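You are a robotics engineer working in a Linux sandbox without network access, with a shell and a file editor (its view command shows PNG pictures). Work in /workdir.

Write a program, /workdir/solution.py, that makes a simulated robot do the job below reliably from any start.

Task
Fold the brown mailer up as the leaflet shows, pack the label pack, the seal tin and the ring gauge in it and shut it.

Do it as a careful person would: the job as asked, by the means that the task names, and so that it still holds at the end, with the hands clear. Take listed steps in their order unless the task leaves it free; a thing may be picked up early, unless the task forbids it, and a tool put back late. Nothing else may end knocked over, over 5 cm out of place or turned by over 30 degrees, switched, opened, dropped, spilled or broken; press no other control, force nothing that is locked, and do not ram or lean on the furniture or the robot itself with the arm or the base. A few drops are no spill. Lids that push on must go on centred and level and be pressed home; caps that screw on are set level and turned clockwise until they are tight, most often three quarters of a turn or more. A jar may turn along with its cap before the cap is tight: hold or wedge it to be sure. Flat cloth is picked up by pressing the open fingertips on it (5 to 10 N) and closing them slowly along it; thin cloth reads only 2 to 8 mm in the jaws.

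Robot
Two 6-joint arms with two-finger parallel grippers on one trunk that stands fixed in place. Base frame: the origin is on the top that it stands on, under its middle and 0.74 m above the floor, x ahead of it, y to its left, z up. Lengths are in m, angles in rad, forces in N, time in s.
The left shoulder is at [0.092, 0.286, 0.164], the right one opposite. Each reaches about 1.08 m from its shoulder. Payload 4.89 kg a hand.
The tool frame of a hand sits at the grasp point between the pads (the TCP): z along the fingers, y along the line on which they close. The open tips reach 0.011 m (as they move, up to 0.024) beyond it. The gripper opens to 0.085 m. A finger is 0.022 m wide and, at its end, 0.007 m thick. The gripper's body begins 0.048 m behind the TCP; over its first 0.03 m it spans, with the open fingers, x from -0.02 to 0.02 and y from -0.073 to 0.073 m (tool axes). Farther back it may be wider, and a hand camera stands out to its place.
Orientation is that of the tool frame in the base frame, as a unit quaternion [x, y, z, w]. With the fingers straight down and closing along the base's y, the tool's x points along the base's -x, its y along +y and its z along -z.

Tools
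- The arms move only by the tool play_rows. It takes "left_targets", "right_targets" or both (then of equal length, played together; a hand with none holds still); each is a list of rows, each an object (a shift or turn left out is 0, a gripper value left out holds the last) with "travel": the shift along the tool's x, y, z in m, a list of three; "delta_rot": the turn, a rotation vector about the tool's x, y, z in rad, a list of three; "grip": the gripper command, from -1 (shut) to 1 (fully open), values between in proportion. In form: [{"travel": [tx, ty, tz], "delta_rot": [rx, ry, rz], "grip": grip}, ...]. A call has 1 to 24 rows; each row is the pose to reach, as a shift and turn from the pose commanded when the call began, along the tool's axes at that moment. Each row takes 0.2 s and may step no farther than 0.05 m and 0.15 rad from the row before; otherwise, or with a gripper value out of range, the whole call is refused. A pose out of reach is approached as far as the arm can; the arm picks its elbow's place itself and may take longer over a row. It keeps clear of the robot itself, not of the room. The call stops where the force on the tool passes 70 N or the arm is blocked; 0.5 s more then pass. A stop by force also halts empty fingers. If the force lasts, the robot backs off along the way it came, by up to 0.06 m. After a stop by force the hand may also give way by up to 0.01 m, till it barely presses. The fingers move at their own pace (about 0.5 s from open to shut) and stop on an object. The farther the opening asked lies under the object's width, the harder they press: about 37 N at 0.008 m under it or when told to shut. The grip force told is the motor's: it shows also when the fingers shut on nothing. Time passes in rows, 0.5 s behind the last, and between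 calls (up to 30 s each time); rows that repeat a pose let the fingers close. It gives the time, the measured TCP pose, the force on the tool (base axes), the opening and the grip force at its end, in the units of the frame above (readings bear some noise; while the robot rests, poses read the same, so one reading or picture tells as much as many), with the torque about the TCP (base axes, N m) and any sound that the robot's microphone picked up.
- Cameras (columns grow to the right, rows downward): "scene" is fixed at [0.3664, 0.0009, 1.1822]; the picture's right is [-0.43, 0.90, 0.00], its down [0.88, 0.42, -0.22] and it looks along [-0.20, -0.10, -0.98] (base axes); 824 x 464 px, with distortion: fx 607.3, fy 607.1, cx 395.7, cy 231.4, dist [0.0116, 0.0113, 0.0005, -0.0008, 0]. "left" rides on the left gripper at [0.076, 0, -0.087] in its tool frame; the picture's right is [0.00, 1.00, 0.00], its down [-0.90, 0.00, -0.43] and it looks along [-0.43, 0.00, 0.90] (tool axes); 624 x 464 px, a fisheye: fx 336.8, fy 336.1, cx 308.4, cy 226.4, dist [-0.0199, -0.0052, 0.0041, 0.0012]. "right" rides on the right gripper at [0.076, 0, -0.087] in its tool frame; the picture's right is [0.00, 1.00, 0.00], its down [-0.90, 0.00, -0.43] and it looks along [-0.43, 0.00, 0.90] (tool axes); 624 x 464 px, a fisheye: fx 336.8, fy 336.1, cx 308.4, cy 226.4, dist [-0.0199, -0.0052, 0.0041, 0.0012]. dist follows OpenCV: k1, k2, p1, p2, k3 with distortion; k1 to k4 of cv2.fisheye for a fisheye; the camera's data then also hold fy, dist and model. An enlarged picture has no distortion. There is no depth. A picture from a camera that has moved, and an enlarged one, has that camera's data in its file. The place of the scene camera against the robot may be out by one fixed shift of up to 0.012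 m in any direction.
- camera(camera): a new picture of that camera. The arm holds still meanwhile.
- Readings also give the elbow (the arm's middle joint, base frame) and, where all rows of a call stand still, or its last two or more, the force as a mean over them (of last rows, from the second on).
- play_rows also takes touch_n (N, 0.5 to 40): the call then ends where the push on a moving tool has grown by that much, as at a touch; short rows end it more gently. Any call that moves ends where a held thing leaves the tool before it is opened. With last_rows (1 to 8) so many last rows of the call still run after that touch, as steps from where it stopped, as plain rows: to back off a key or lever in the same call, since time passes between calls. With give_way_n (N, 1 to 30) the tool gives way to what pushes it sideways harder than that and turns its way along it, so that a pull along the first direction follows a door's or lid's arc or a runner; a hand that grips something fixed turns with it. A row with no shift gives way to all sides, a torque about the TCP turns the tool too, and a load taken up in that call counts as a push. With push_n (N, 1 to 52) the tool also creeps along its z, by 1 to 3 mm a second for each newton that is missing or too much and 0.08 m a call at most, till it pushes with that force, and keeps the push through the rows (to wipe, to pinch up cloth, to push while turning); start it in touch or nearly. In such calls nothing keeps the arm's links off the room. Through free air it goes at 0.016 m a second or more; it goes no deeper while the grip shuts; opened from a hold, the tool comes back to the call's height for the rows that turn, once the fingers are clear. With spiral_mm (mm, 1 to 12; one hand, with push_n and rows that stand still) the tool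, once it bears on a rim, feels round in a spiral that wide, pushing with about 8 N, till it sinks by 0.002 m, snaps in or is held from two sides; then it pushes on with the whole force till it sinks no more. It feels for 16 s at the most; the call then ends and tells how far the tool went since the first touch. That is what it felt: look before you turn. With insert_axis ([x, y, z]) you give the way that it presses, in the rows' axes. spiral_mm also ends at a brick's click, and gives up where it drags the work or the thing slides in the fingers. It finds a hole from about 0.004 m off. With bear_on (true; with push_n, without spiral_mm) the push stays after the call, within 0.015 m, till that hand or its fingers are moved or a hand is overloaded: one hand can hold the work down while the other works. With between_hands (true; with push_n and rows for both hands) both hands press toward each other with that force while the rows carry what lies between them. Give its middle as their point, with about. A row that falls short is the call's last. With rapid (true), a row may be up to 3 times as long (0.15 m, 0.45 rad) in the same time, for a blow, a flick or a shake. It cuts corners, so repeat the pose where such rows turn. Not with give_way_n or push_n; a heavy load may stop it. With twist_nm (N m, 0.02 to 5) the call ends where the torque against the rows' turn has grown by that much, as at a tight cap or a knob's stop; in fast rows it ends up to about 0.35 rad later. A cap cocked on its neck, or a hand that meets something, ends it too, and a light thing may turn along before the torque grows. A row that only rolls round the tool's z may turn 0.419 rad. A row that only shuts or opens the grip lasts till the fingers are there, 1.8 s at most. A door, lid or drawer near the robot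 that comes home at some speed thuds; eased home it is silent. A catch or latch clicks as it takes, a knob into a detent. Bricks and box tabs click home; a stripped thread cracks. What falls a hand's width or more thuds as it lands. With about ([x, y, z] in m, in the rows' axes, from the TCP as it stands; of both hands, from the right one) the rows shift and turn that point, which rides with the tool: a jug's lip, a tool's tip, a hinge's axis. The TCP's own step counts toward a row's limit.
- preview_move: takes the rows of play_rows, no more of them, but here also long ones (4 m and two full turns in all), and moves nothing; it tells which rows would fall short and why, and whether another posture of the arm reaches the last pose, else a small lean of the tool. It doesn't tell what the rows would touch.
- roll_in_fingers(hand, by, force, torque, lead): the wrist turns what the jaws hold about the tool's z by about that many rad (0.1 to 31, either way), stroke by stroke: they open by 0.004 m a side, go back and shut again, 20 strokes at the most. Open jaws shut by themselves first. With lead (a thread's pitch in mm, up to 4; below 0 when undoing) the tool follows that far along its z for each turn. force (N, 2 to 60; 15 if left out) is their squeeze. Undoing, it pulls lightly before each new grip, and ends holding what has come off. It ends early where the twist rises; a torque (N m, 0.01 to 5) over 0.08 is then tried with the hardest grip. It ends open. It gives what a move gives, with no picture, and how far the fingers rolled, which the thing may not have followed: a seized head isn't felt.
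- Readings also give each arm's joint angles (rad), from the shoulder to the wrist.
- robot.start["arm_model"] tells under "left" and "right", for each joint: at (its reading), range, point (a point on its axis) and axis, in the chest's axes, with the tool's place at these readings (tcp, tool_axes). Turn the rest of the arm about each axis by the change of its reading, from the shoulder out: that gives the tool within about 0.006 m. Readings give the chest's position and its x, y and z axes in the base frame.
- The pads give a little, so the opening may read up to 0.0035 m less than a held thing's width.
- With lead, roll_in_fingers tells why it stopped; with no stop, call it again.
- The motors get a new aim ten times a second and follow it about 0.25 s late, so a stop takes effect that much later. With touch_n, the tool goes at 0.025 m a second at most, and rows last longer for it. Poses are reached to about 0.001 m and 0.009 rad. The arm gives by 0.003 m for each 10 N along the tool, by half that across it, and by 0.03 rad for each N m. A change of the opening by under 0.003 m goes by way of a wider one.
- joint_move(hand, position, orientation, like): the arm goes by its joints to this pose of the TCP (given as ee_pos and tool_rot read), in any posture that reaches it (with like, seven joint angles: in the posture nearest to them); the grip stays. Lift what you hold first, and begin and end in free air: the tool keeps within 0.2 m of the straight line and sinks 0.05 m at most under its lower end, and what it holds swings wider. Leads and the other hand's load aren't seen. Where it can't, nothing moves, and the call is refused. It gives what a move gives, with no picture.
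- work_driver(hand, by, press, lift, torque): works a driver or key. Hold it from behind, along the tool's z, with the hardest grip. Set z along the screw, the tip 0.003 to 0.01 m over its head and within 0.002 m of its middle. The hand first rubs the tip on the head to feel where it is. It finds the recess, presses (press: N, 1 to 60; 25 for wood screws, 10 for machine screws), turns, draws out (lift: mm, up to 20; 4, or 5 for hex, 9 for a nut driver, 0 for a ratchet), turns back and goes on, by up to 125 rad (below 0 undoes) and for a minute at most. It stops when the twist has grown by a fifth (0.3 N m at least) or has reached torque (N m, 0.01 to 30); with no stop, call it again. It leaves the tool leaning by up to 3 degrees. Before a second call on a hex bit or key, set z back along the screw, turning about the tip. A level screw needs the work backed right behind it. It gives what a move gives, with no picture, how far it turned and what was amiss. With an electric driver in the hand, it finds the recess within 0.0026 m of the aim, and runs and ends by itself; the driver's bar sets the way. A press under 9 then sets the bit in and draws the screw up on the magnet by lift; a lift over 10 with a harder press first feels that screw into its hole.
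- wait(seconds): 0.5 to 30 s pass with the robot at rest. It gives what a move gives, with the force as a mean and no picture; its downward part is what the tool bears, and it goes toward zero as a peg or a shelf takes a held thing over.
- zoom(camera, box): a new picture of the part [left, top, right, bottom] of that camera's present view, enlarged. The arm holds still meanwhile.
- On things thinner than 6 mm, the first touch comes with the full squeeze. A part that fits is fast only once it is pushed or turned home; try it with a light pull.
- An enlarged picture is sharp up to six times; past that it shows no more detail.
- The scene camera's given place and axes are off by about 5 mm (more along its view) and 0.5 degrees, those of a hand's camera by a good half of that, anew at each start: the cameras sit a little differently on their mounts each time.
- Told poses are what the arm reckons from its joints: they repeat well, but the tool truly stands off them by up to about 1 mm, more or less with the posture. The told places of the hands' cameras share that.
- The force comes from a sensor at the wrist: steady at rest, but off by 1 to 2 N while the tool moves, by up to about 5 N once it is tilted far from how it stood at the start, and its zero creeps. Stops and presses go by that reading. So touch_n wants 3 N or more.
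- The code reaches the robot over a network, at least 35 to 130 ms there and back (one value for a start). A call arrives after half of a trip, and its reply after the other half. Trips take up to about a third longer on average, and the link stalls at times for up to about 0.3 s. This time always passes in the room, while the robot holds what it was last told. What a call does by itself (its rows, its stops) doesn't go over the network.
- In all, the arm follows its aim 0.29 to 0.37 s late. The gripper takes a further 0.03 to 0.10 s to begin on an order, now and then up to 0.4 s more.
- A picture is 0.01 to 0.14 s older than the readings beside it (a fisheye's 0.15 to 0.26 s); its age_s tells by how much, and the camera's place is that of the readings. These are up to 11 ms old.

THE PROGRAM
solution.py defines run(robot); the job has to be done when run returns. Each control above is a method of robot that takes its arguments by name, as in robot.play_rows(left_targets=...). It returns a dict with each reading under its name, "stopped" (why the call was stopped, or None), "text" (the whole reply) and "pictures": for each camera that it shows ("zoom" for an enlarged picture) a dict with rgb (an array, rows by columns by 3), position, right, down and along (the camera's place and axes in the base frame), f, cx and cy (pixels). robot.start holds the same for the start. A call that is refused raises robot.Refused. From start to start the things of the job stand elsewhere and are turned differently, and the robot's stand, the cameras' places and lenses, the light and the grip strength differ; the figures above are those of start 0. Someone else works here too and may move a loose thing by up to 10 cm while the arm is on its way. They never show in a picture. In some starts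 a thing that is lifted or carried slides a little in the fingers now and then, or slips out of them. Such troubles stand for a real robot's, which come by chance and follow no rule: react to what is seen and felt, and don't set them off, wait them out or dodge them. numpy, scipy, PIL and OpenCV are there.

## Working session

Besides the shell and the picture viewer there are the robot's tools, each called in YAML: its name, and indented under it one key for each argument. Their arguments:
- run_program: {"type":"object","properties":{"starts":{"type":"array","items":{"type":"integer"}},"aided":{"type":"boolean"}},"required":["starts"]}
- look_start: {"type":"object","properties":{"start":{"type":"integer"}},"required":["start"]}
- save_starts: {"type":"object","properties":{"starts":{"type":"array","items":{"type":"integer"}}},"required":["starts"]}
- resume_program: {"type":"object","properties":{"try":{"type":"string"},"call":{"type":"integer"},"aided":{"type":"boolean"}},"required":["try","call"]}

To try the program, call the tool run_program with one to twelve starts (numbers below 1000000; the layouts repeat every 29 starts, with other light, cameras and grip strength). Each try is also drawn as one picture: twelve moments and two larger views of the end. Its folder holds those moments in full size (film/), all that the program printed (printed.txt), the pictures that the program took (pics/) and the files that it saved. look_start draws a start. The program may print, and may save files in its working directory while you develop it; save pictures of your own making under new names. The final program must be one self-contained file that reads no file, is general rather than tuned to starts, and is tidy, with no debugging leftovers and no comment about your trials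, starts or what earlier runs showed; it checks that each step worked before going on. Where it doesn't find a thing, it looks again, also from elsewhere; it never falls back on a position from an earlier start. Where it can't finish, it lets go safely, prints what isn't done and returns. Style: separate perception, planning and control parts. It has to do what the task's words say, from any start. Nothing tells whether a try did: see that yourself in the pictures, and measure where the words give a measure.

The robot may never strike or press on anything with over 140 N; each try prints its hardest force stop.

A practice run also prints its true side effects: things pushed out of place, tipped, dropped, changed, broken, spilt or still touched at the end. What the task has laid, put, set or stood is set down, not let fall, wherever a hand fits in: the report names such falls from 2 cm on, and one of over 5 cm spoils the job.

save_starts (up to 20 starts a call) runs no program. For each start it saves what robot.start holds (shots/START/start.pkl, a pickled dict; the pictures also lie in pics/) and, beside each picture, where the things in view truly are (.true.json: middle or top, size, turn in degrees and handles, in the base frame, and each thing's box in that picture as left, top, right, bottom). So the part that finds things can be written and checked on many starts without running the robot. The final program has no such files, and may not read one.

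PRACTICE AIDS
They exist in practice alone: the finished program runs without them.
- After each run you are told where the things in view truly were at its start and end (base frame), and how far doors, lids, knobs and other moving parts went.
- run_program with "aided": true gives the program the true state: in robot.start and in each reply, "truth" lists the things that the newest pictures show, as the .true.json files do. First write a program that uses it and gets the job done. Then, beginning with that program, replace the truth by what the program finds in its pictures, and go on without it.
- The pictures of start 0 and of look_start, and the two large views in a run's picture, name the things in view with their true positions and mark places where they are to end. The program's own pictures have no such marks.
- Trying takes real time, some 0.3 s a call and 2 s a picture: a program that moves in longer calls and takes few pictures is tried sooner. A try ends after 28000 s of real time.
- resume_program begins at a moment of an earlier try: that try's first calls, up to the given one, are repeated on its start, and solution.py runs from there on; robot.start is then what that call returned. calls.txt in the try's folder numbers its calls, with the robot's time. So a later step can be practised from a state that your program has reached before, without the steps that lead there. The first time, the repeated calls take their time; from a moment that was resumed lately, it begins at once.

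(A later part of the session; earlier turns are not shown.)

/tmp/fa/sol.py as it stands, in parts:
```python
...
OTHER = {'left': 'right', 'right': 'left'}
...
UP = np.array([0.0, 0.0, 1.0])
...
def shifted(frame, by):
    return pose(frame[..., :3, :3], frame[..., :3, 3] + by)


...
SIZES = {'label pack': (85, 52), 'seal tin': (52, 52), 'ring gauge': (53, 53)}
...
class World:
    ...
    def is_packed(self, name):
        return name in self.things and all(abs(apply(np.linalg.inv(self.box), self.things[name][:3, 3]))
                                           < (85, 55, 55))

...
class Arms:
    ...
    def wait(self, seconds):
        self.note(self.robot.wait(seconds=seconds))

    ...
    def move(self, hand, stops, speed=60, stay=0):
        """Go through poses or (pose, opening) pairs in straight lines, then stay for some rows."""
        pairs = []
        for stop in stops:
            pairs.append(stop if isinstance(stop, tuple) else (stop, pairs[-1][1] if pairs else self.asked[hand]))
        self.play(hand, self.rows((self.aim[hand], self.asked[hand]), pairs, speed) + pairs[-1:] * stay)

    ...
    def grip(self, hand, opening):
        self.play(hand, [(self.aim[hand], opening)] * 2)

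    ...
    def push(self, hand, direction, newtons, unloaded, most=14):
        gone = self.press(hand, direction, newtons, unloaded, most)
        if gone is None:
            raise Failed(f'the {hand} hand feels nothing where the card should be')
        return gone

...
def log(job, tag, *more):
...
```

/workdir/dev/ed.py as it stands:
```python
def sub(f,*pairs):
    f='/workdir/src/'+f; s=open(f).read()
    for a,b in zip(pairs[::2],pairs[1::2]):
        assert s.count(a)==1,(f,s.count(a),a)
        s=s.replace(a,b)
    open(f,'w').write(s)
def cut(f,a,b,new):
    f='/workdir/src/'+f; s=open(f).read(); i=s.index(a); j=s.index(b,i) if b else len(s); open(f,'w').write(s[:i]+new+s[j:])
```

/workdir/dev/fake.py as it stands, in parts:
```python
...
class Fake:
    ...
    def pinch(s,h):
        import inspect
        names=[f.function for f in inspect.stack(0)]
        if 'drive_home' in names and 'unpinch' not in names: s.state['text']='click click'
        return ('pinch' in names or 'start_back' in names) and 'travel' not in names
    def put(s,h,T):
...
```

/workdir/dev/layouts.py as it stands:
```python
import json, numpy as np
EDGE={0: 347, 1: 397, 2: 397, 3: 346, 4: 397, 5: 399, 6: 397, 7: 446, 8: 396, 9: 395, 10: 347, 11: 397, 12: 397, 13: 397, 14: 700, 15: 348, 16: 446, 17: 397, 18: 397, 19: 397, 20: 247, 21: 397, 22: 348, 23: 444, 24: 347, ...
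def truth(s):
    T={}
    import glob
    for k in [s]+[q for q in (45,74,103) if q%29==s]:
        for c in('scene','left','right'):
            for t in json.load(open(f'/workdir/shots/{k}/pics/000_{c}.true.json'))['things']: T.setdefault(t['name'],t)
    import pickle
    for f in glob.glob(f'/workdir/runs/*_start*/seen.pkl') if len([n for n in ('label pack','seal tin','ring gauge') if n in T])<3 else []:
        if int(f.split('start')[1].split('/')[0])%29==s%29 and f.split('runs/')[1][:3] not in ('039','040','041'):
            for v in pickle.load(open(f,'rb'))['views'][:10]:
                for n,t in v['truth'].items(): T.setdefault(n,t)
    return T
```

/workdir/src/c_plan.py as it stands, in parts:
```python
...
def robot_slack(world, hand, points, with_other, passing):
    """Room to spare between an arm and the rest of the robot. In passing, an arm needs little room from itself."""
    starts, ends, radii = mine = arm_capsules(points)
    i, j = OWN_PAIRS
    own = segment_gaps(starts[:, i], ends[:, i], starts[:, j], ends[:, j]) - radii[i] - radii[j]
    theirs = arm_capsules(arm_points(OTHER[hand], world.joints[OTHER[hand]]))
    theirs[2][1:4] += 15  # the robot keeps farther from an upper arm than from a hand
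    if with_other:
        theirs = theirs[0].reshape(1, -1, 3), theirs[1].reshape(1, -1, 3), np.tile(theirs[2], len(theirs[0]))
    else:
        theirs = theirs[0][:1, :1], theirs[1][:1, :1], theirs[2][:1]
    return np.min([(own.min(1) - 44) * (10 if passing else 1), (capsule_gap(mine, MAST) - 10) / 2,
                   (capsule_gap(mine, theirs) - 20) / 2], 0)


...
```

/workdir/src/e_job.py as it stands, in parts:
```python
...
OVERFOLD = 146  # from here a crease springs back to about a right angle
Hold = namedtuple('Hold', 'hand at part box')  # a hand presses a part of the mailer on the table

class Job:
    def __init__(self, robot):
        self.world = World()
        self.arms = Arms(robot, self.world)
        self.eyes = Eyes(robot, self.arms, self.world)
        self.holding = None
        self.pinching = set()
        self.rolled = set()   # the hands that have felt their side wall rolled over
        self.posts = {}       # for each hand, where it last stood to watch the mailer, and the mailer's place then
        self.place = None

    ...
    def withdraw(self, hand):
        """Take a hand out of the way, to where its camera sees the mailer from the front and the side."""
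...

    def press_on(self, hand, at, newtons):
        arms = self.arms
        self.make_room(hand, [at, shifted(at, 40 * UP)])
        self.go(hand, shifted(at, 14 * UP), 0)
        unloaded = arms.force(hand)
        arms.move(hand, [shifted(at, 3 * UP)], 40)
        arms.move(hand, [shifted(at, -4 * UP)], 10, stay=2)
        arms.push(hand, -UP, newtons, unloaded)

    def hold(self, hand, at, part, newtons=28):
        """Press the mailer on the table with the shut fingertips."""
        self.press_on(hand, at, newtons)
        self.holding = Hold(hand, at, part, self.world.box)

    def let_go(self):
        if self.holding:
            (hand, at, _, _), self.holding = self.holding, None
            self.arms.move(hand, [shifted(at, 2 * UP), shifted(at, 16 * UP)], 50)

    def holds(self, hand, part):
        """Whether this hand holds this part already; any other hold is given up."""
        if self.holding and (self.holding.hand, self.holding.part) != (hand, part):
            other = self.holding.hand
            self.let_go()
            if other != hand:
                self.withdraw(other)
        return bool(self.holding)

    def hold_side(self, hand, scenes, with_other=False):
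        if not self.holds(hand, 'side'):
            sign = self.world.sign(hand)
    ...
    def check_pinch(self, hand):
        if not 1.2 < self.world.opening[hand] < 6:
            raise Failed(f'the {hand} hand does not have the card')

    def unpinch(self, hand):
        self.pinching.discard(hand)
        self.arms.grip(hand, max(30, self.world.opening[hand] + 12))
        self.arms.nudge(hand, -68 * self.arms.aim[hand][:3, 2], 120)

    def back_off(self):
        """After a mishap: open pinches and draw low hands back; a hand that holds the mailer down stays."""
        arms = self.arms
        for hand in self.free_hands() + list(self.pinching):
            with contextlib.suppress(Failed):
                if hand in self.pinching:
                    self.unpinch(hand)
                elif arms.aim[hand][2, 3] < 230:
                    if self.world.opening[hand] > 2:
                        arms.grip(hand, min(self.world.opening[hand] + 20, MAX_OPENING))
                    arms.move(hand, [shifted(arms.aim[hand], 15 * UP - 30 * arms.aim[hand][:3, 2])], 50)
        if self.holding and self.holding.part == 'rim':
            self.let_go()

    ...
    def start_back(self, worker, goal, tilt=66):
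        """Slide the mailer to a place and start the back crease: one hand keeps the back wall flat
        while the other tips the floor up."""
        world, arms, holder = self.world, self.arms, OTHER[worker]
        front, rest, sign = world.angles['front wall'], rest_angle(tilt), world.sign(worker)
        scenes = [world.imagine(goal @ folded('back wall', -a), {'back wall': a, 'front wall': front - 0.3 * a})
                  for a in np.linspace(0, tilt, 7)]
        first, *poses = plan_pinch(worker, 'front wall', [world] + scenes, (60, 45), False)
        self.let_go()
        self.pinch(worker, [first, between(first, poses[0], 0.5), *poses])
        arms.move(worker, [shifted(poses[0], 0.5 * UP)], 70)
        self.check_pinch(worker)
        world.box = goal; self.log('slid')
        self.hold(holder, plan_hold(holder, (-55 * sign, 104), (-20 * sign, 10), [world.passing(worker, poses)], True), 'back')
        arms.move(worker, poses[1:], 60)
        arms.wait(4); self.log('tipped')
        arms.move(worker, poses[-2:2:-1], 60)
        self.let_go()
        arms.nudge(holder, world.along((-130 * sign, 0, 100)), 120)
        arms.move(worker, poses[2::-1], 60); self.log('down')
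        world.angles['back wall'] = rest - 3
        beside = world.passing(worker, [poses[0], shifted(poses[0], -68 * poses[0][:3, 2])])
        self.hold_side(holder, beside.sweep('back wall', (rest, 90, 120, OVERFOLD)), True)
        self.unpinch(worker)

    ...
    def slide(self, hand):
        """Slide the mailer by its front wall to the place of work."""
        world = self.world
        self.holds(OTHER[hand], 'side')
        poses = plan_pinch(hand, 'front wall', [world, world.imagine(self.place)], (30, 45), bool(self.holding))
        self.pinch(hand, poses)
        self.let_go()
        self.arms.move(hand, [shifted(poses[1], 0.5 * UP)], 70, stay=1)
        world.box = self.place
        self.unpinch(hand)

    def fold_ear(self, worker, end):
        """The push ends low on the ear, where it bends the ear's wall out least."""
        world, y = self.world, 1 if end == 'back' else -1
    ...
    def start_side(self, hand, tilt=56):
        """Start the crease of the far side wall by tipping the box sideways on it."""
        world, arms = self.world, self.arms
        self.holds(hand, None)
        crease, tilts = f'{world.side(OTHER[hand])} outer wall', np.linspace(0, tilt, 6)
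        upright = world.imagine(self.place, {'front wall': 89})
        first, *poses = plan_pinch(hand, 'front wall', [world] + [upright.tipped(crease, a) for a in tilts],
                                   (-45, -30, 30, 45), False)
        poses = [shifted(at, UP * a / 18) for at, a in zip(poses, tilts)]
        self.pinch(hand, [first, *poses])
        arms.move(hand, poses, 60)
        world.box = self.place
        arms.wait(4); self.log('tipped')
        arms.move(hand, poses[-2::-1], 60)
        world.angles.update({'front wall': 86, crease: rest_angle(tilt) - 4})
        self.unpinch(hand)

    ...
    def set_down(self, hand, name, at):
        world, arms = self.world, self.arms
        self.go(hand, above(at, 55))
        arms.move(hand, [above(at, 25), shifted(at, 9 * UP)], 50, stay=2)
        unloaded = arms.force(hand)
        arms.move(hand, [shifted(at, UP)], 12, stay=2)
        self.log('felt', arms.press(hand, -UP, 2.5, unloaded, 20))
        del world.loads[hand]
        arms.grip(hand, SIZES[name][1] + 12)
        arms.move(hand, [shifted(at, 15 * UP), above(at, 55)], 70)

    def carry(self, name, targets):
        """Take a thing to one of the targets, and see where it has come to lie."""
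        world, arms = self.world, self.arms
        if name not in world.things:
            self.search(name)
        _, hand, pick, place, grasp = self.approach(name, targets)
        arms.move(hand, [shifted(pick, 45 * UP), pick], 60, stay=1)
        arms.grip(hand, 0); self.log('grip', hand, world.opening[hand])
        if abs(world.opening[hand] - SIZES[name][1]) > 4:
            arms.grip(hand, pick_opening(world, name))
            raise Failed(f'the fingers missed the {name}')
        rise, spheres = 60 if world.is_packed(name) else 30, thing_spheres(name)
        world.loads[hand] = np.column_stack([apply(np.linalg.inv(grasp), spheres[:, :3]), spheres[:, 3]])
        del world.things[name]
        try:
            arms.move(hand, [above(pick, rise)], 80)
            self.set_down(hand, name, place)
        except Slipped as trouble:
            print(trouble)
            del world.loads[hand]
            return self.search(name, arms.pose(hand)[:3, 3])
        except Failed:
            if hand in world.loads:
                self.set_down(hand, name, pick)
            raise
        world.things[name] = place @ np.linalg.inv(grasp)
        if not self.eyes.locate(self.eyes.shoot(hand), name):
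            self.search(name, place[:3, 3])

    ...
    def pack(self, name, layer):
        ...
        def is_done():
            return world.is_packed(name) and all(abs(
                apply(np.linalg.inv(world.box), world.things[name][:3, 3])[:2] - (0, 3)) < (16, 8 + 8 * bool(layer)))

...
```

```bash
cd /workdir && cat > /tmp/e.py <<'E'
from ed import *
sub('e_job.py',
"Hold = namedtuple('Hold', 'hand at part box')  # a hand presses a part of the mailer on the table",
"Hold = namedtuple('Hold', 'hand at part box newtons unloaded')  # a hand presses the mailer on the table",
"""        self.posts = {} """, """        self.fallen = set()   # the things that have slipped and not been set down since
        self.posts = {} """,
'''    def press_on(self, hand, at, newtons):
        arms = self.arms
''','''    def hold(self, hand, at, part, newtons=28):
        """Press the mailer on the table with the shut fingertips."""
        arms = self.arms
''',
'''        arms.push(hand, -UP, newtons, unloaded)

    def hold(self, hand, at, part, newtons=28):
        """Press the mailer on the table with the shut fingertips."""
        self.press_on(hand, at, newtons)
        self.holding = Hold(hand, at, part, self.world.box)

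    def let_go(self):
        if self.holding:
            (hand, at, _, _), self.holding = self.holding, None
''','''        arms.push(hand, -UP, newtons, unloaded)
        self.holding = Hold(hand, at, part, self.world.box, newtons, unloaded)

    def let_go(self):
        if self.holding:
            (hand, at, *_), self.holding = self.holding, None
''',
'''        """Whether this hand holds this part already; any other hold is given up."""
''','''        """Whether this hand holds this part already, and if so, see that it still presses.
        Any other hold is given up."""
''',
'''                self.withdraw(other)
        return bool(self.holding)
''','''                self.withdraw(other)
        if self.holding:
            self.arms.push(hand, -UP, self.holding.newtons - 3, self.holding.unloaded)
        return bool(self.holding)
''',
'''    def unpinch(self, hand):
''','''    def lead(self, hand, poses, speed=60):
        """Move the card that a hand pinches, and see that it stays in the fingers."""
        self.arms.move(hand, poses, speed)
        self.check_pinch(hand)

    def unpinch(self, hand):
''',
"if self.holding and self.holding.part == 'rim':","if self.holding and self.holding.part in ('rim', 'back'):",
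'''        arms.move(worker, [shifted(poses[0], 0.5 * UP)], 70)
        self.check_pinch(worker)
''','''        self.lead(worker, [shifted(poses[0], 0.5 * UP)], 70)
''',
'''        arms.move(worker, poses[1:], 60)
        arms.wait(4); self.log('tipped')
        arms.move(worker, poses[-2:2:-1], 60)
''','''        self.lead(worker, poses[1:])
        arms.wait(4); self.log('tipped', world.opening[worker])
        self.lead(worker, poses[-2:2:-1])
''',
"        arms.move(worker, poses[2::-1], 60); self.log('down')","        self.lead(worker, poses[2::-1]); self.log('down')",
'''        arms.move(hand, poses, 60)
        world.box = self.place
        arms.wait(4); self.log('tipped')
        arms.move(hand, poses[-2::-1], 60)
''','''        world.box = self.place
        self.lead(hand, poses)
        arms.wait(4); self.log('tipped', world.opening[hand])
        self.lead(hand, poses[-2::-1])
''',
'''            print(trouble)
            del world.loads[hand]
''','''            print(trouble)
            del world.loads[hand]
            self.fallen.add(name)
''',
'''        del world.loads[hand]
        arms.grip(hand, SIZES[name][1] + 12)
''','''        del world.loads[hand]
        self.fallen.discard(name)
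        arms.grip(hand, SIZES[name][1] + 12)
''',
"            return world.is_packed(name) and all(abs(","            return world.is_packed(name) and name not in self.fallen and all(abs(",
)
sub('c_plan.py',
"""    theirs[2][1:4] += 15  # the robot keeps farther from an upper arm than from a hand
""","""    theirs[2][1:4] += 15  # the robot keeps farther from an upper arm than from a hand
    theirs[2][10] += world.opening[OTHER[hand]] / 2
""")
E
dev/P /tmp/e.py && dev/B && ls shots/14 shots/20 shots/14/pics; dev/P -c "
import layouts,json
for s in (14,20):
    T=layouts.truth(s)
    for k,v in T.items():
        if not k.startswith('brown mailer '): print(s,k,{a:b for a,b in v.items() if a not in('name','box')})
"
```

```text
shots/14:
pics
start.pkl

shots/14/pics:
000_left.json
000_left.png
000_left.true.json
000_right.json
000_right.png
000_right.true.json
000_scene.json
000_scene.png
000_scene.true.json

shots/20:
pics
start.pkl
14 brown mailer {'centre': [0.146, 0.078, 0.002], 'size': [0.186, 0.113, 0.003], 'yaw': -95.0, 'tilt': 0, 'foot_top_z': [0.0, 0.003]}
14 label pack {'centre': [0.26, 0.385, 0.008], 'size': [0.085, 0.052, 0.016], 'yaw': -99.0, 'tilt': 0, 'foot_top_z': [0.0, 0.016]}
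14 seal tin {'centre': [0.25, -0.303, 0.008], 'size': [0.052, 0.052, 0.016], 'yaw': 126.0, 'tilt': 0, 'foot_top_z': [0.0, 0.016]}
14 ring gauge {'centre': [0.281, -0.157, 0.008], 'size': [0.053, 0.053, 0.016], 'yaw': -21.0, 'tilt': 0, 'foot_top_z': [0.0, 0.016]}
14 leaflet {'centre': [0.544, -0.027, 0.133], 'size': [0.42, 0.193, 0.265], 'yaw': -92.0, 'tilt': 0, 'foot_top_z': [0.0, 0.265]}
14 bundle of envelopes {'centre': [0.58, 0.53, 0.007], 'size': [0.224, 0.114, 0.014], 'yaw': -82.0, 'tilt': 0, 'foot_top_z': [0.0, 0.014]}
14 stapler arm {'centre': [0.579, -0.431, 0.041], 'handles': [[0.594, -0.393, 0.056]], 'moves': 'turns', 'axis': [-0.94, 0.34, 0.0], 'pivot': [0.56, -0.486, 0.024], 'now': -0.0, 'shut_open': [0.0, 9.0]}
20 brown mailer {'centre': [0.07, -0.179, 0.002], 'size': [0.186, 0.113, 0.003], 'yaw': 112.0, 'tilt': 0, 'foot_top_z': [0.0, 0.003]}
20 label pack {'centre': [0.152, -0.615, 0.008], 'size': [0.085, 0.052, 0.016], 'yaw': -109.0, 'tilt': 0, 'foot_top_z': [0.0, 0.016]}
20 seal tin {'centre': [0.058, 0.228, 0.008], 'size': [0.052, 0.052, 0.016], 'yaw': 30.0, 'tilt': 0, 'foot_top_z': [0.0, 0.016]}
20 ring gauge {'centre': [0.063, 0.136, 0.008], 'size': [0.053, 0.053, 0.016], 'yaw': 57.0, 'tilt': 0, 'foot_top_z': [0.0, 0.016]}
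```

look_start:
  start: 14

```text
time: 0.0
left_ee_pos: [0.4825, 0.2859, 0.2834]
left_tool_rot: [0.0, 1.0, 0.0, -0.001]
left_ft_force: [0.0, 0.0, 0.0]
left_torque: [0.0, 0.0, 0.0]
left_grip_width: 0.0852
left_finger_force: 0.0
left_joint angles: [0.0, -0.152, 0.0, 1.873, 1.717, 1.571, 0.0]
left_elbow: [-0.005, 0.413, 0.584]
right_ee_pos: [0.5508, -0.1064, 0.3038]
right_tool_rot: [0.001, 1.0, 0.001, 0.001]
right_ft_force: [0.0, 0.0, 0.0]
right_torque: [0.0, 0.0, 0.0]
right_grip_width: 0.0852
right_finger_force: 0.1
right_joint angles: [0.337, 0.18, 0.0, 1.484, 1.665, 1.571, 0.337]
right_elbow: [0.1289, -0.3882, 0.5819]
chest position: [0.0001, -0.0, 0.164]
chest axes: [[1.0, -0.0002, 0.0], [0.0002, 1.0, 0.0], [0.0, 0.0, 1.0]]
pictures: runs/045_start14/pics/000_scene.png, runs/045_start14/pics/000_right.png, runs/045_start14/pics/000_left.png
```

look_start:
  start: 20

```text
time: 0.0
left_ee_pos: [0.4661, -0.0915, 0.3351]
left_tool_rot: [-0.001, 1.0, -0.001, 0.0]
left_ft_force: [0.0, 0.0, 0.0]
left_torque: [0.0, 0.0, 0.0]
left_grip_width: 0.0851
left_finger_force: 0.0
left_joint angles: [0.693, 0.354, 0.0, 1.182, 1.536, 1.569, 0.695]
left_elbow: [0.1691, 0.321, 0.5631]
right_ee_pos: [0.4614, -0.5266, 0.3047]
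right_tool_rot: [0.0, 1.0, 0.0, 0.0]
right_ft_force: [0.0, 0.0, 0.0]
right_torque: [0.0, 0.0, 0.0]
right_grip_width: 0.0851
right_finger_force: 0.0
right_joint angles: [-0.588, -0.232, 0.0, 1.881, 1.651, 1.571, -0.59]
right_elbow: [-0.0171, -0.36, 0.5779]
chest position: [-0.0, -0.0001, 0.1639]
chest axes: [[1.0, 0.0004, 0.0], [-0.0004, 1.0, 0.0], [0.0, 0.0, 1.0]]
pictures: runs/046_start20/pics/000_scene.png, runs/046_start20/pics/000_right.png, runs/046_start20/pics/000_left.png
```

View /workdir/runs/045_start14/pics/000_scene.png

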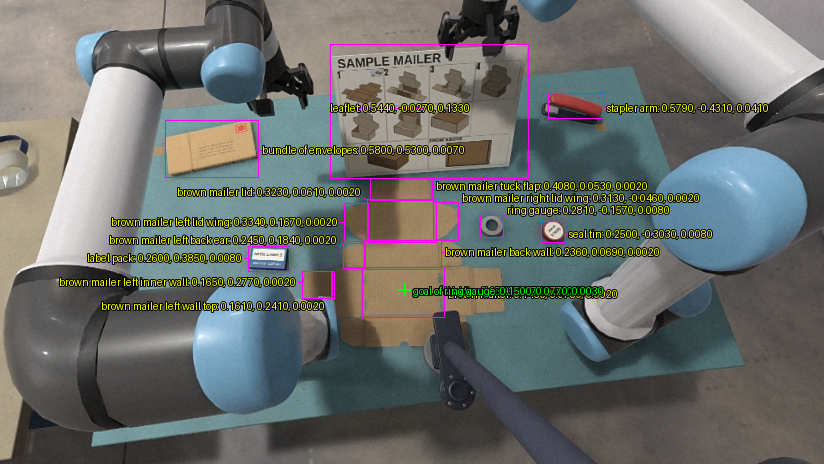

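View /workdir/runs/046_start20/pics/000_scene.png

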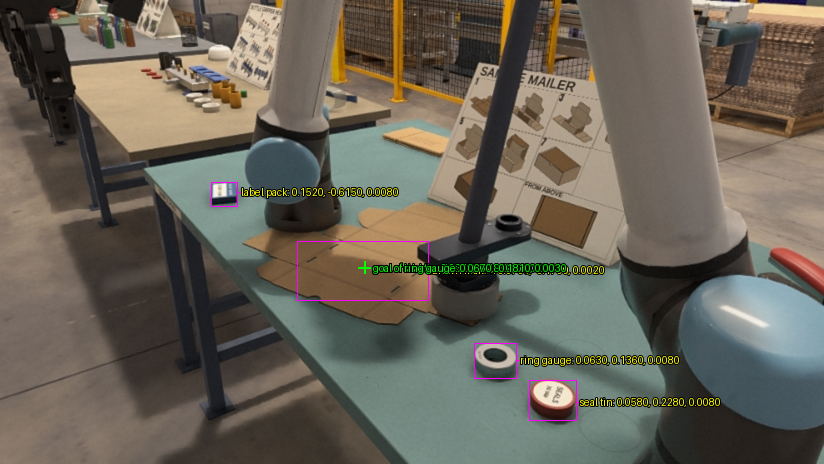

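```bash
cd /workdir && sed -i "s/return ('pinch' in names or 'start_back' in names)/return ('pinch' in names or 'lead' in names or 'start_back' in names)/" dev/fake.py && time dev/FA 1 2 4 7 8 9 10 11 12 16 19 21 23 24 25 26 28 0 3 22 27
```

```text
1:   places [353.   0.] [342.   0.]|BRIEF 3:stmx0 13:stmx0 last 20 shutting the lid|MB 150 cpu 35.5 sim 727|
2:   places [353.   0.] [342.   0.]|BRIEF 4:stmx0 14:stmx0 last 21 shutting the lid|MB 149 cpu 34.1 sim 750|
4:   places [353.   0.] [342.   0.]|BRIEF 3:stmx0 13:stmx0 14:ptlpx2 last 20 shutting the lid|MB 149 cpu 37.1 sim 773|
7:   places [370. -40.] [370. -40.]|BRIEF 3:stmx0 13:stmx0 last 20 shutting the lid|MB 149 cpu 43.9 sim 727|
8:   places [353.   0.] [341.   0.]|BRIEF 4:stmx0 14:stmx0 last 21 shutting the lid|MB 149 cpu 30.7 sim 749|
9:   places [353.   0.] [340.   0.]|BRIEF 4:stmx0 14:stmx0 last 21 shutting the lid|MB 150 cpu 32.7 sim 788|
10:   places [353.   0.] [322.   0.]|BRIEF 14:stmx0 last 21 shutting the lid|MB 150 cpu 35.2 sim 791|
11:   places [353.   0.] [342.   0.]|BRIEF 3:stmx0 13:stmx0 last 20 shutting the lid|MB 149 cpu 28.0 sim 719|
12:   places [353.   0.] [342.   0.]|BRIEF 3:stmx0 13:stmx0 last 20 shutting the lid|MB 150 cpu 39.1 sim 707|
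16:   places [370.   0.] [370.   0.]|BRIEF 5:stmx0 15:stmx0 last 22 shutting the lid|MB 150 cpu 38.8 sim 789|
19:   places [353.   0.] [342.   0.]|BRIEF 3:stmx0 13:stmx0 last 20 shutting the lid|MB 149 cpu 28.0 sim 747|
21:   places [353.   0.] [342.   0.]|BRIEF 3:stmx0 13:stmx0 last 20 shutting the lid|MB 151 cpu 28.4 sim 711|
23:   places [370.  40.] [370.  40.]|BRIEF 4:stmx0 14:stmx0 last 21 shutting the lid|MB 150 cpu 35.8 sim 745|
24:   places [353. -20.] [322. -20.]|BRIEF 14:stmx0 last 21 shutting the lid|MB 150 cpu 35.3 sim 823|
25:   places [353.   0.] [342.   0.]|BRIEF 3:stmx0 13:stmx0 last 20 shutting the lid|MB 150 cpu 30.8 sim 733|
26:   places [370.   0.] [370.   0.]|BRIEF 4:stmx0 14:stmx0 last 21 shutting the lid|MB 150 cpu 33.7 sim 755|
28:   places [353.   0.] [342.   0.]|BRIEF 3:stmx0 13:stmx0 last 20 shutting the lid|MB 150 cpu 32.4 sim 717|
0:   places [353.   0.] [322.   0.]|BRIEF 13:stmx0 last 20 shutting the lid|MB 149 cpu 44.3 sim 745|
3:   places [353.   0.] [321.   0.]|BRIEF 14:stmx0 last 21 shutting the lid|MB 152 cpu 45.4 sim 766|
22:   places [353. -20.] [323. -20.]|folding the front wall: the left hand has no room at pose 13 of 17|  travel from [-32. -18. 122.  49.  68.  15.] [-180.1  -31.6  248.6] {}|  travel to [ 30.   7. 134. 141.  90.  14.] [ -30.  -143.    14.3] {}|folding the front wall: the right hand finds no way|BRIEF 0:ftfwx3 13:stmx0 last 20 shutting the lid|MB 155 cpu 40.5 sim 801|
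27:   places [353.   0.] [322.   0.]|BRIEF 14:stmx0 last 21 shutting the lid|MB 150 cpu 34.0 sim 764|
real	6m28.583s
user	12m24.119s
sys	0m5.331s
```

run_program:
  starts: [88,89,91,94,96,97,103,106,110,111,113,115]
  aided: true

```text
start 88: the program ran to its end; ended at 1085 s after 437 calls; force stops 0; side effects: none; picture: runs/047_start88/film.png
truly, at the start (base frame, m): brown mailer middle [0.286, 0.008, 0.002], turned 74.0 degrees; label pack middle [0.164, -0.298, 0.008], turned 124.0 degrees; brown mailer inside top [0.282, 0.009, 0.003], turned 74.0 degrees; seal tin middle [0.198, 0.317, 0.008], turned -96.0 degrees; ring gauge middle [0.098, 0.297, 0.008], turned 74.0 degrees; brown mailer front wall middle [0.372, -0.017, 0.002], turned to 0.0 degrees (shut 90.0, open 0.0); brown mailer left front ear middle [0.339, -0.127, 0.002], turned to -0.0 degrees (shut 90.0, open 0.0); brown mailer right front ear middle [0.403, 0.094, 0.002], turned to -0.0 degrees (shut 90.0, open 0.0); brown mailer left outer wall middle [0.25, -0.114, 0.002], turned to -0.0 degrees (shut 90.0, open 0.0); brown mailer left wall top middle [0.24, -0.149, 0.002], turned to 0.0 degrees (shut 90.0, open 0.0)
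truly, at the end (base frame, m): brown mailer middle [0.353, 0.001, 0.002], turned 90.0 degrees; brown mailer right wall top middle [0.353, 0.091, 0.069], turned to 81.5 degrees (shut 90.0, open 0.0); brown mailer right outer wall middle [0.353, 0.094, 0.035], turned to 89.7 degrees (shut 90.0, open 0.0); brown mailer right inner wall middle [0.353, 0.087, 0.037], turned to 97.8 degrees (shut 90.0, open 0.0); brown mailer lid middle [0.353, 0.001, 0.066], turned to 91.2 degrees (shut 90.0, open 0.0); brown mailer left wall top middle [0.354, -0.089, 0.069], turned to 80.3 degrees (shut 90.0, open 0.0); brown mailer front wall middle [0.411, 0.001, 0.035], turned to 88.9 degrees (shut 90.0, open 0.0); brown mailer tuck flap middle [0.407, 0.001, 0.034], turned to 88.4 degrees (shut 90.0, open 0.0); brown mailer left front ear middle [0.386, -0.089, 0.034], turned to 89.5 degrees (shut 90.0, open 0.0); brown mailer left lid wing middle [0.352, -0.081, 0.041], turned to 91.5 degrees (shut 90.0, open 0.0); brown mailer left outer wall middle [0.354, -0.093, 0.035], turned to 89.7 degrees (shut 90.0, open 0.0); brown mailer left inner wall middle [0.354, -0.086, 0.037], turned to 99.0 degrees (shut 90.0, open 0.0); brown mailer back wall middle [0.298, 0.001, 0.035], turned to 91.1 degrees (shut 90.0, open 0.0)
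truly, parts that move: brown mailer front wall turns from 90 (shut) to 0 (open) degrees: 0 at the start, 0 to 142.7 on the way, 88.9 at the end; brown mailer left front ear turns from 90 (shut) to 0 (open) degrees: -0 at the start, -13.1 to 155.7 on the way, 89.5 at the end; brown mailer right front ear turns from 90 (shut) to 0 (open) degrees: -0 at the start, -13.1 to 156.8 on the way, 89.7 at the end; brown mailer left outer wall turns from 90 (shut) to 0 (open) degrees: -0 at the start, -0 to 90.4 on the way, 89.7 at the end; brown mailer left wall top turns from 90 (shut) to 0 (open) degrees: 0 at the start, -0.9 to 92.2 on the way, 80.3 at the end; brown mailer right inner wall turns from 90 (shut) to 0 (open) degrees: 0 at the start, 0 to 110.2 on the way, 97.8 at the end; brown mailer right wall top turns from 90 (shut) to 0 (open) degrees: 0 at the start, -1 to 91.8 on the way, 81.5 at the end; brown mailer right outer wall turns from 90 (shut) to 0 (open) degrees: -0 at the start, -0.3 to 90.4 on the way, 89.7 at the end
 left the tool; the commanded pose is now the measured one
  # 419 play_rows stopped in row 1 (right hand): the held thing left the tool; the commanded pose is now the measured one
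421 1036s swung F [0,7,30] [-1,-2,2] lid=46 tf=123
422 1039s entered F [-1,5,29] [-1,0,4] lid=64 tf=115
423 1042s home F [0,3,29] [0,-1,3] lid=91 tf=88
  see track [-0.5 -0. ] 0.0 0.96 lid 81/91 tf 93/88
  see sees_shut True [0. 0. 0. 0. 0. 0. 0. 0. 0.]
437 1085s after F [0,1,-1] [0,0,-1] bw=91
The mailer is folded, packed and shut.
                                                                                                                                                                                                                                                                                                                                                                                                                                                                                                                                                                                                                                                                                                                                                                                                                                                                                                                                                                                                                                                                                                                                                                                                                                                                                                                                                                                                                                                                                                                                                                                                                                                                                                                                                                                                                                                                                                                                                                            
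MB 209 cpu 76
BRIEF 3:stmx0 12:ltrowx2 13:stmx0 14:ptlpx2 last 20 shutting the lid

start 89: the program ran to its end; ended at 1000 s after 406 calls; force stops 0; side effects: none; picture: runs/047_start89/film.png
truly, at the start (base frame, m): brown mailer middle [0.193, 0.069, 0.002], turned 92.0 degrees; label pack middle [0.033, -0.194, 0.008], turned 70.0 degrees; brown mailer inside top [0.189, 0.069, 0.003], turned 92.0 degrees; seal tin middle [0.314, 0.359, 0.008], turned 133.0 degrees; ring gauge middle [0.073, 0.237, 0.008], turned -90.0 degrees; brown mailer front wall middle [0.283, 0.073, 0.002], turned to 0.0 degrees (shut 90.0, open 0.0); brown mailer left front ear middle [0.287, -0.042, 0.002], turned to -0.0 degrees (shut 90.0, open 0.0); brown mailer right front ear middle [0.277, 0.188, 0.002], turned to -0.0 degrees (shut 90.0, open 0.0); brown mailer right inner wall middle [0.185, 0.269, 0.002], turned to 0.0 degrees (shut 90.0, open 0.0); brown mailer left outer wall middle [0.199, -0.057, 0.002], turned to -0.0 degrees (shut 90.0, open 0.0); brown mailer left wall top middle [0.2, -0.094, 0.002], turned to 0.0 degrees (shut 90.0, open 0.0); brown mailer right wall top middle [0.186, 0.233, 0.002], turned to 0.0 degrees (shut 90.0, open 0.0); brown mailer left inner wall middle [0.202, -0.131, 0.002], turned to 0.0 degrees (shut 90.0, open 0.0); brown mailer right outer wall middle [0.188, 0.196, 0.002], turned to -0.0 degrees (shut 90.0, open 0.0); brown mailer back wall middle [0.103, 0.065, 0.002], turned to -0.0 degrees (shut 90.0, open 0.0); brown mailer left back ear middle [0.11, -0.049, 0.002], turned to 0.0 degrees (shut 90.0, open 0.0)
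truly, at the end (base frame, m): brown mailer middle [0.35, 0.001, 0.002], turned 89.0 degrees; brown mailer right wall top middle [0.351, 0.091, 0.069], turned to 80.0 degrees (shut 90.0, open 0.0); brown mailer right outer wall middle [0.351, 0.094, 0.035], turned to 89.7 degrees (shut 90.0, open 0.0); brown mailer right inner wall middle [0.351, 0.087, 0.037], turned to 99.3 degrees (shut 90.0, open 0.0); brown mailer lid middle [0.349, 0.001, 0.066], turned to 91.2 degrees (shut 90.0, open 0.0); brown mailer front wall middle [0.407, 0.0, 0.035], turned to 88.9 degrees (shut 90.0, open 0.0); brown mailer tuck flap middle [0.404, 0.0, 0.034], turned to 88.4 degrees (shut 90.0, open 0.0); brown mailer left wall top middle [0.349, -0.089, 0.069], turned to 80.4 degrees (shut 90.0, open 0.0); brown mailer left front ear middle [0.381, -0.089, 0.034], turned to 89.5 degrees (shut 90.0, open 0.0); brown mailer left lid wing middle [0.348, -0.081, 0.041], turned to 90.9 degrees (shut 90.0, open 0.0); brown mailer left outer wall middle [0.349, -0.093, 0.035], turned to 89.7 degrees (shut 90.0, open 0.0); brown mailer left inner wall middle [0.349, -0.085, 0.037], turned to 98.9 degrees (shut 90.0, open 0.0); brown mailer back wall middle [0.294, 0.002, 0.035], turned to 91.1 degrees (shut 90.0, open 0.0)
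truly, parts that move: brown mailer front wall turns from 90 (shut) to 0 (open) degrees: 0 at the start, 0 to 142.6 on the way, 88.9 at the end; brown mailer left front ear turns from 90 (shut) to 0 (open) degrees: -0 at the start, -12.9 to 154.2 on the way, 89.5 at the end; brown mailer right front ear turns from 90 (shut) to 0 (open) degrees: -0 at the start, -12.9 to 155.6 on the way, 89.7 at the end; brown mailer right inner wall turns from 90 (shut) to 0 (open) degrees: 0 at the start, 0 to 110.4 on the way, 99.3 at the end; brown mailer left outer wall turns from 90 (shut) to 0 (open) degrees: -0 at the start, -0 to 90.4 on the way, 89.7 at the end; brown mailer left wall top turns from 90 (shut) to 0 (open) degrees: 0 at the start, -0.8 to 92.9 on the way, 80.4 at the end; brown mailer right wall top turns from 90 (shut) to 0 (open) degrees: 0 at the start, -1.1 to 92.9 on the way, 80 at the end; brown mailer left inner wall turns from 90 (shut) to 0 (open) degrees: 0 at the start, 0 to 110.3 on the way, 98.9 at the end
d pose is now the measured one
  # 388 play_rows stopped in row 1 (right hand): the held thing left the tool; the commanded pose is now the measured one
390 951s swung F [3,4,26] [0,-1,2] lid=46 tf=123 box [ 0 -2  2] 1 0
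391 953s entered F [2,2,24] [-2,-2,1] lid=64 tf=114 box [ 0 -2  2] 1 0
392 956s home F [3,3,25] [0,0,1] lid=91 tf=88 box [ 0 -3  2] 1 0
  see track [-0.3  1. ] -0.0 0.96 lid 81/91 tf 92/88
  see sees_shut True [0. 0. 0. 0. 0. 0. 0. 0. 0.]
406 1000s after F [0,-1,0] [0,-1,-3] 
The mailer is folded, packed and shut.
                                                                                                                                                                                                                                                                                                                                                                                                                                                                                                                                                                                                                                                                                                                                                                                                                                                                                                                                                                                                                                                                                                                                                                                                                                                                                                                                                                                                                                                                                                                                                                                                                                                                                                                                                                                                                                                                                                                                                                            
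MB 213 cpu 72
BRIEF 4:stmx0 14:stmx0 last 21 shutting the lid

start 91: the program ran to its end; ended at 820 s after 287 calls; force stops 0; side effects: none; picture: runs/047_start91/film.png
truly, at the start (base frame, m): brown mailer middle [0.317, 0.065, 0.002], turned 86.0 degrees; label pack middle [0.101, -0.305, 0.008], turned -175.0 degrees; brown mailer inside top [0.313, 0.065, 0.003], turned 86.0 degrees; seal tin middle [0.058, 0.256, 0.008], turned -137.0 degrees; ring gauge middle [0.295, 0.348, 0.008], turned -94.0 degrees; brown mailer left front ear middle [0.397, -0.057, 0.002], turned to -0.0 degrees (shut 90.0, open 0.0); brown mailer front wall middle [0.406, 0.058, 0.002], turned to -0.0 degrees (shut 90.0, open 0.0); brown mailer right front ear middle [0.414, 0.173, 0.002], turned to -0.0 degrees (shut 90.0, open 0.0); brown mailer left outer wall middle [0.308, -0.062, 0.002], turned to -0.0 degrees (shut 90.0, open 0.0); brown mailer left wall top middle [0.305, -0.099, 0.002], turned to 0.0 degrees (shut 90.0, open 0.0); brown mailer left inner wall middle [0.302, -0.135, 0.002], turned to 0.0 degrees (shut 90.0, open 0.0); brown mailer right outer wall middle [0.326, 0.191, 0.002], turned to -0.0 degrees (shut 90.0, open 0.0)
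truly, at the end (base frame, m): brown mailer middle [0.34, 0.0, 0.002], turned 90.0 degrees; label pack middle [0.101, -0.305, 0.008], turned -175.0 degrees; brown mailer inside top [0.336, 0.0, 0.003], turned 90.0 degrees; seal tin middle [0.058, 0.256, 0.008], turned -137.0 degrees; ring gauge middle [0.295, 0.348, 0.008], turned -94.0 degrees; brown mailer right lid wing middle [0.286, 0.107, 0.123], turned to 0.6 degrees (shut 90.0, open 0.0); brown mailer left lid wing middle [0.285, -0.106, 0.123], turned to 1.1 degrees (shut 90.0, open 0.0); brown mailer right wall top middle [0.341, 0.09, 0.069], turned to 80.2 degrees (shut 90.0, open 0.0); brown mailer left wall top middle [0.339, -0.09, 0.069], turned to 81.0 degrees (shut 90.0, open 0.0); brown mailer tuck flap middle [0.287, 0.0, 0.208], turned to -0.3 degrees (shut 90.0, open 0.0); brown mailer right outer wall middle [0.341, 0.094, 0.035], turned to 89.7 degrees (shut 90.0, open 0.0); brown mailer right inner wall middle [0.341, 0.086, 0.037], turned to 99.1 degrees (shut 90.0, open 0.0); brown mailer left outer wall middle [0.339, -0.093, 0.035], turned to 89.6 degrees (shut 90.0, open 0.0); brown mailer left inner wall middle [0.339, -0.086, 0.037], turned to 98.3 degrees (shut 90.0, open 0.0); brown mailer lid middle [0.285, 0.0, 0.123], turned to 1.0 degrees (shut 90.0, open 0.0); brown mailer front wall middle [0.397, 0.0, 0.035], turned to 89.0 degrees (shut 90.0, open 0.0)
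truly, parts that move: brown mailer left front ear turns from 90 (shut) to 0 (open) degrees: -0 at the start, -13.5 to 156 on the way, 89.5 at the end; brown mailer front wall turns from 90 (shut) to 0 (open) degrees: -0 at the start, -0 to 142.9 on the way, 89 at the end; brown mailer right front ear turns from 90 (shut) to 0 (open) degrees: -0 at the start, -13.5 to 158.8 on the way, 89.5 at the end; brown mailer left outer wall turns from 90 (shut) to 0 (open) degrees: -0 at the start, -0 to 90.4 on the way, 89.6 at the end; brown mailer left wall top turns from 90 (shut) to 0 (open) degrees: 0 at the start, -0.7 to 92.6 on the way, 81 at the end; brown mailer left inner wall turns from 90 (shut) to 0 (open) degrees: 0 at the start, -0.1 to 110 on the way, 98.3 at the end; brown mailer right outer wall turns from 90 (shut) to 0 (open) degrees: -0 at the start, -0 to 90.5 on the way, 89.7 at the end; brown mailer right inner wall turns from 90 (shut) to 0 (open) degrees: 0 at the start, 0 to 109.9 on the way, 99.1 at the end
as the arm can: row 19 (row 19: the arm would meet the robot's body; short by 0.016 m and 0.0 rad)
  # 277 play_rows left hand out of reach, approached as far as the arm can: row 1 (row 1: the arm would meet the robot's body; short by 0.013 m and 0.0 rad)
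packing the label pack: the left arm fell short of its way
  see track [-0.   0.4] -0.0 0.97
287 820s after F [-3,1,-1] [1,-1,1] 
Giving up: packing the label pack did not work. Not done: pack the label pack; pack the seal tin; pack the ring gauge; shut the mailer
                                                                                                                                                                                                                                                                                                                                                                                                                                                                                                                                                                                                                                                                                                                                                                                                                                                                                                                                                                                                                                                                                                                                                                                                                                                                                                                                                                                                                                                                                                                                                                                                                                                                                                                                                                                                                                                                                                                                                                            
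MB 210 cpu 73
BRIEF 3:stmx0 13:stmx0 14:ptlpx4 last 14 packing the label pack

start 94: the program ran to its end; ended at 944 s after 383 calls; force stops 0; side effects: none; picture: runs/047_start94/film.png
truly, at the start (base frame, m): brown mailer middle [0.269, -0.115, 0.002], turned 72.0 degrees; label pack middle [0.314, -0.425, 0.008], turned 161.0 degrees; brown mailer inside top [0.265, -0.113, 0.003], turned 72.0 degrees; seal tin middle [0.257, 0.149, 0.008], turned 40.0 degrees; ring gauge middle [0.169, 0.278, 0.008], turned -165.0 degrees; brown mailer right front ear middle [0.39, -0.033, 0.002], turned to -0.0 degrees (shut 90.0, open 0.0); brown mailer right inner wall middle [0.332, 0.075, 0.002], turned to 0.0 degrees (shut 90.0, open 0.0); brown mailer right wall top middle [0.321, 0.041, 0.002], turned to 0.0 degrees (shut 90.0, open 0.0); brown mailer right outer wall middle [0.309, 0.006, 0.002], turned to -0.0 degrees (shut 90.0, open 0.0); brown mailer front wall middle [0.354, -0.143, 0.002], turned to 0.0 degrees (shut 90.0, open 0.0); brown mailer left front ear middle [0.317, -0.252, 0.002], turned to -0.0 degrees (shut 90.0, open 0.0); brown mailer right back ear middle [0.221, 0.023, 0.002], turned to 0.0 degrees (shut 90.0, open 0.0)
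truly, at the end (base frame, m): brown mailer right wall top middle [0.382, 0.049, 0.069], turned to 80.8 degrees (shut 90.0, open 0.0); brown mailer right front ear middle [0.414, 0.049, 0.034], turned to 89.5 degrees (shut 90.0, open 0.0); brown mailer right outer wall middle [0.382, 0.053, 0.035], turned to 89.7 degrees (shut 90.0, open 0.0); brown mailer right lid wing middle [0.381, 0.04, 0.041], turned to 92.7 degrees (shut 90.0, open 0.0); brown mailer right inner wall middle [0.382, 0.045, 0.037], turned to 98.5 degrees (shut 90.0, open 0.0); brown mailer left wall top middle [0.38, -0.131, 0.069], turned to 80.2 degrees (shut 90.0, open 0.0); brown mailer lid middle [0.381, -0.041, 0.066], turned to 91.2 degrees (shut 90.0, open 0.0); brown mailer front wall middle [0.438, -0.042, 0.035], turned to 88.7 degrees (shut 90.0, open 0.0); brown mailer tuck flap middle [0.435, -0.042, 0.034], turned to 88.4 degrees (shut 90.0, open 0.0); brown mailer left lid wing middle [0.379, -0.122, 0.041], turned to 91.5 degrees (shut 90.0, open 0.0); brown mailer left outer wall middle [0.38, -0.134, 0.035], turned to 89.7 degrees (shut 90.0, open 0.0); brown mailer left inner wall middle [0.38, -0.127, 0.037], turned to 99.1 degrees (shut 90.0, open 0.0); brown mailer back wall middle [0.325, -0.04, 0.035], turned to 91.1 degrees (shut 90.0, open 0.0)
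truly, parts that move: brown mailer right front ear turns from 90 (shut) to 0 (open) degrees: -0 at the start, -11.5 to 155.9 on the way, 89.5 at the end; brown mailer right inner wall turns from 90 (shut) to 0 (open) degrees: 0 at the start, 0 to 111.2 on the way, 98.5 at the end; brown mailer right wall top turns from 90 (shut) to 0 (open) degrees: 0 at the start, -0.8 to 93.3 on the way, 80.8 at the end; brown mailer right outer wall turns from 90 (shut) to 0 (open) degrees: -0 at the start, -0 to 90.4 on the way, 89.7 at the end; brown mailer front wall turns from 90 (shut) to 0 (open) degrees: 0 at the start, 0 to 142 on the way, 88.7 at the end; brown mailer left front ear turns from 90 (shut) to 0 (open) degrees: -0 at the start, -11.5 to 156.9 on the way, 89.5 at the end; brown mailer right back ear turns from 90 (shut) to 0 (open) degrees: 0 at the start, -16.7 to 152.3 on the way, 89.5 at the end; brown mailer left inner wall turns from 90 (shut) to 0 (open) degrees: 0 at the start, 0 to 104.7 on the way, 99.1 at the end
84s astride F [1,4,25] [1,-1,1] lid=2 tf=75
363 887s 36 F [1,3,24] [0,0,3] lid=33 tf=88
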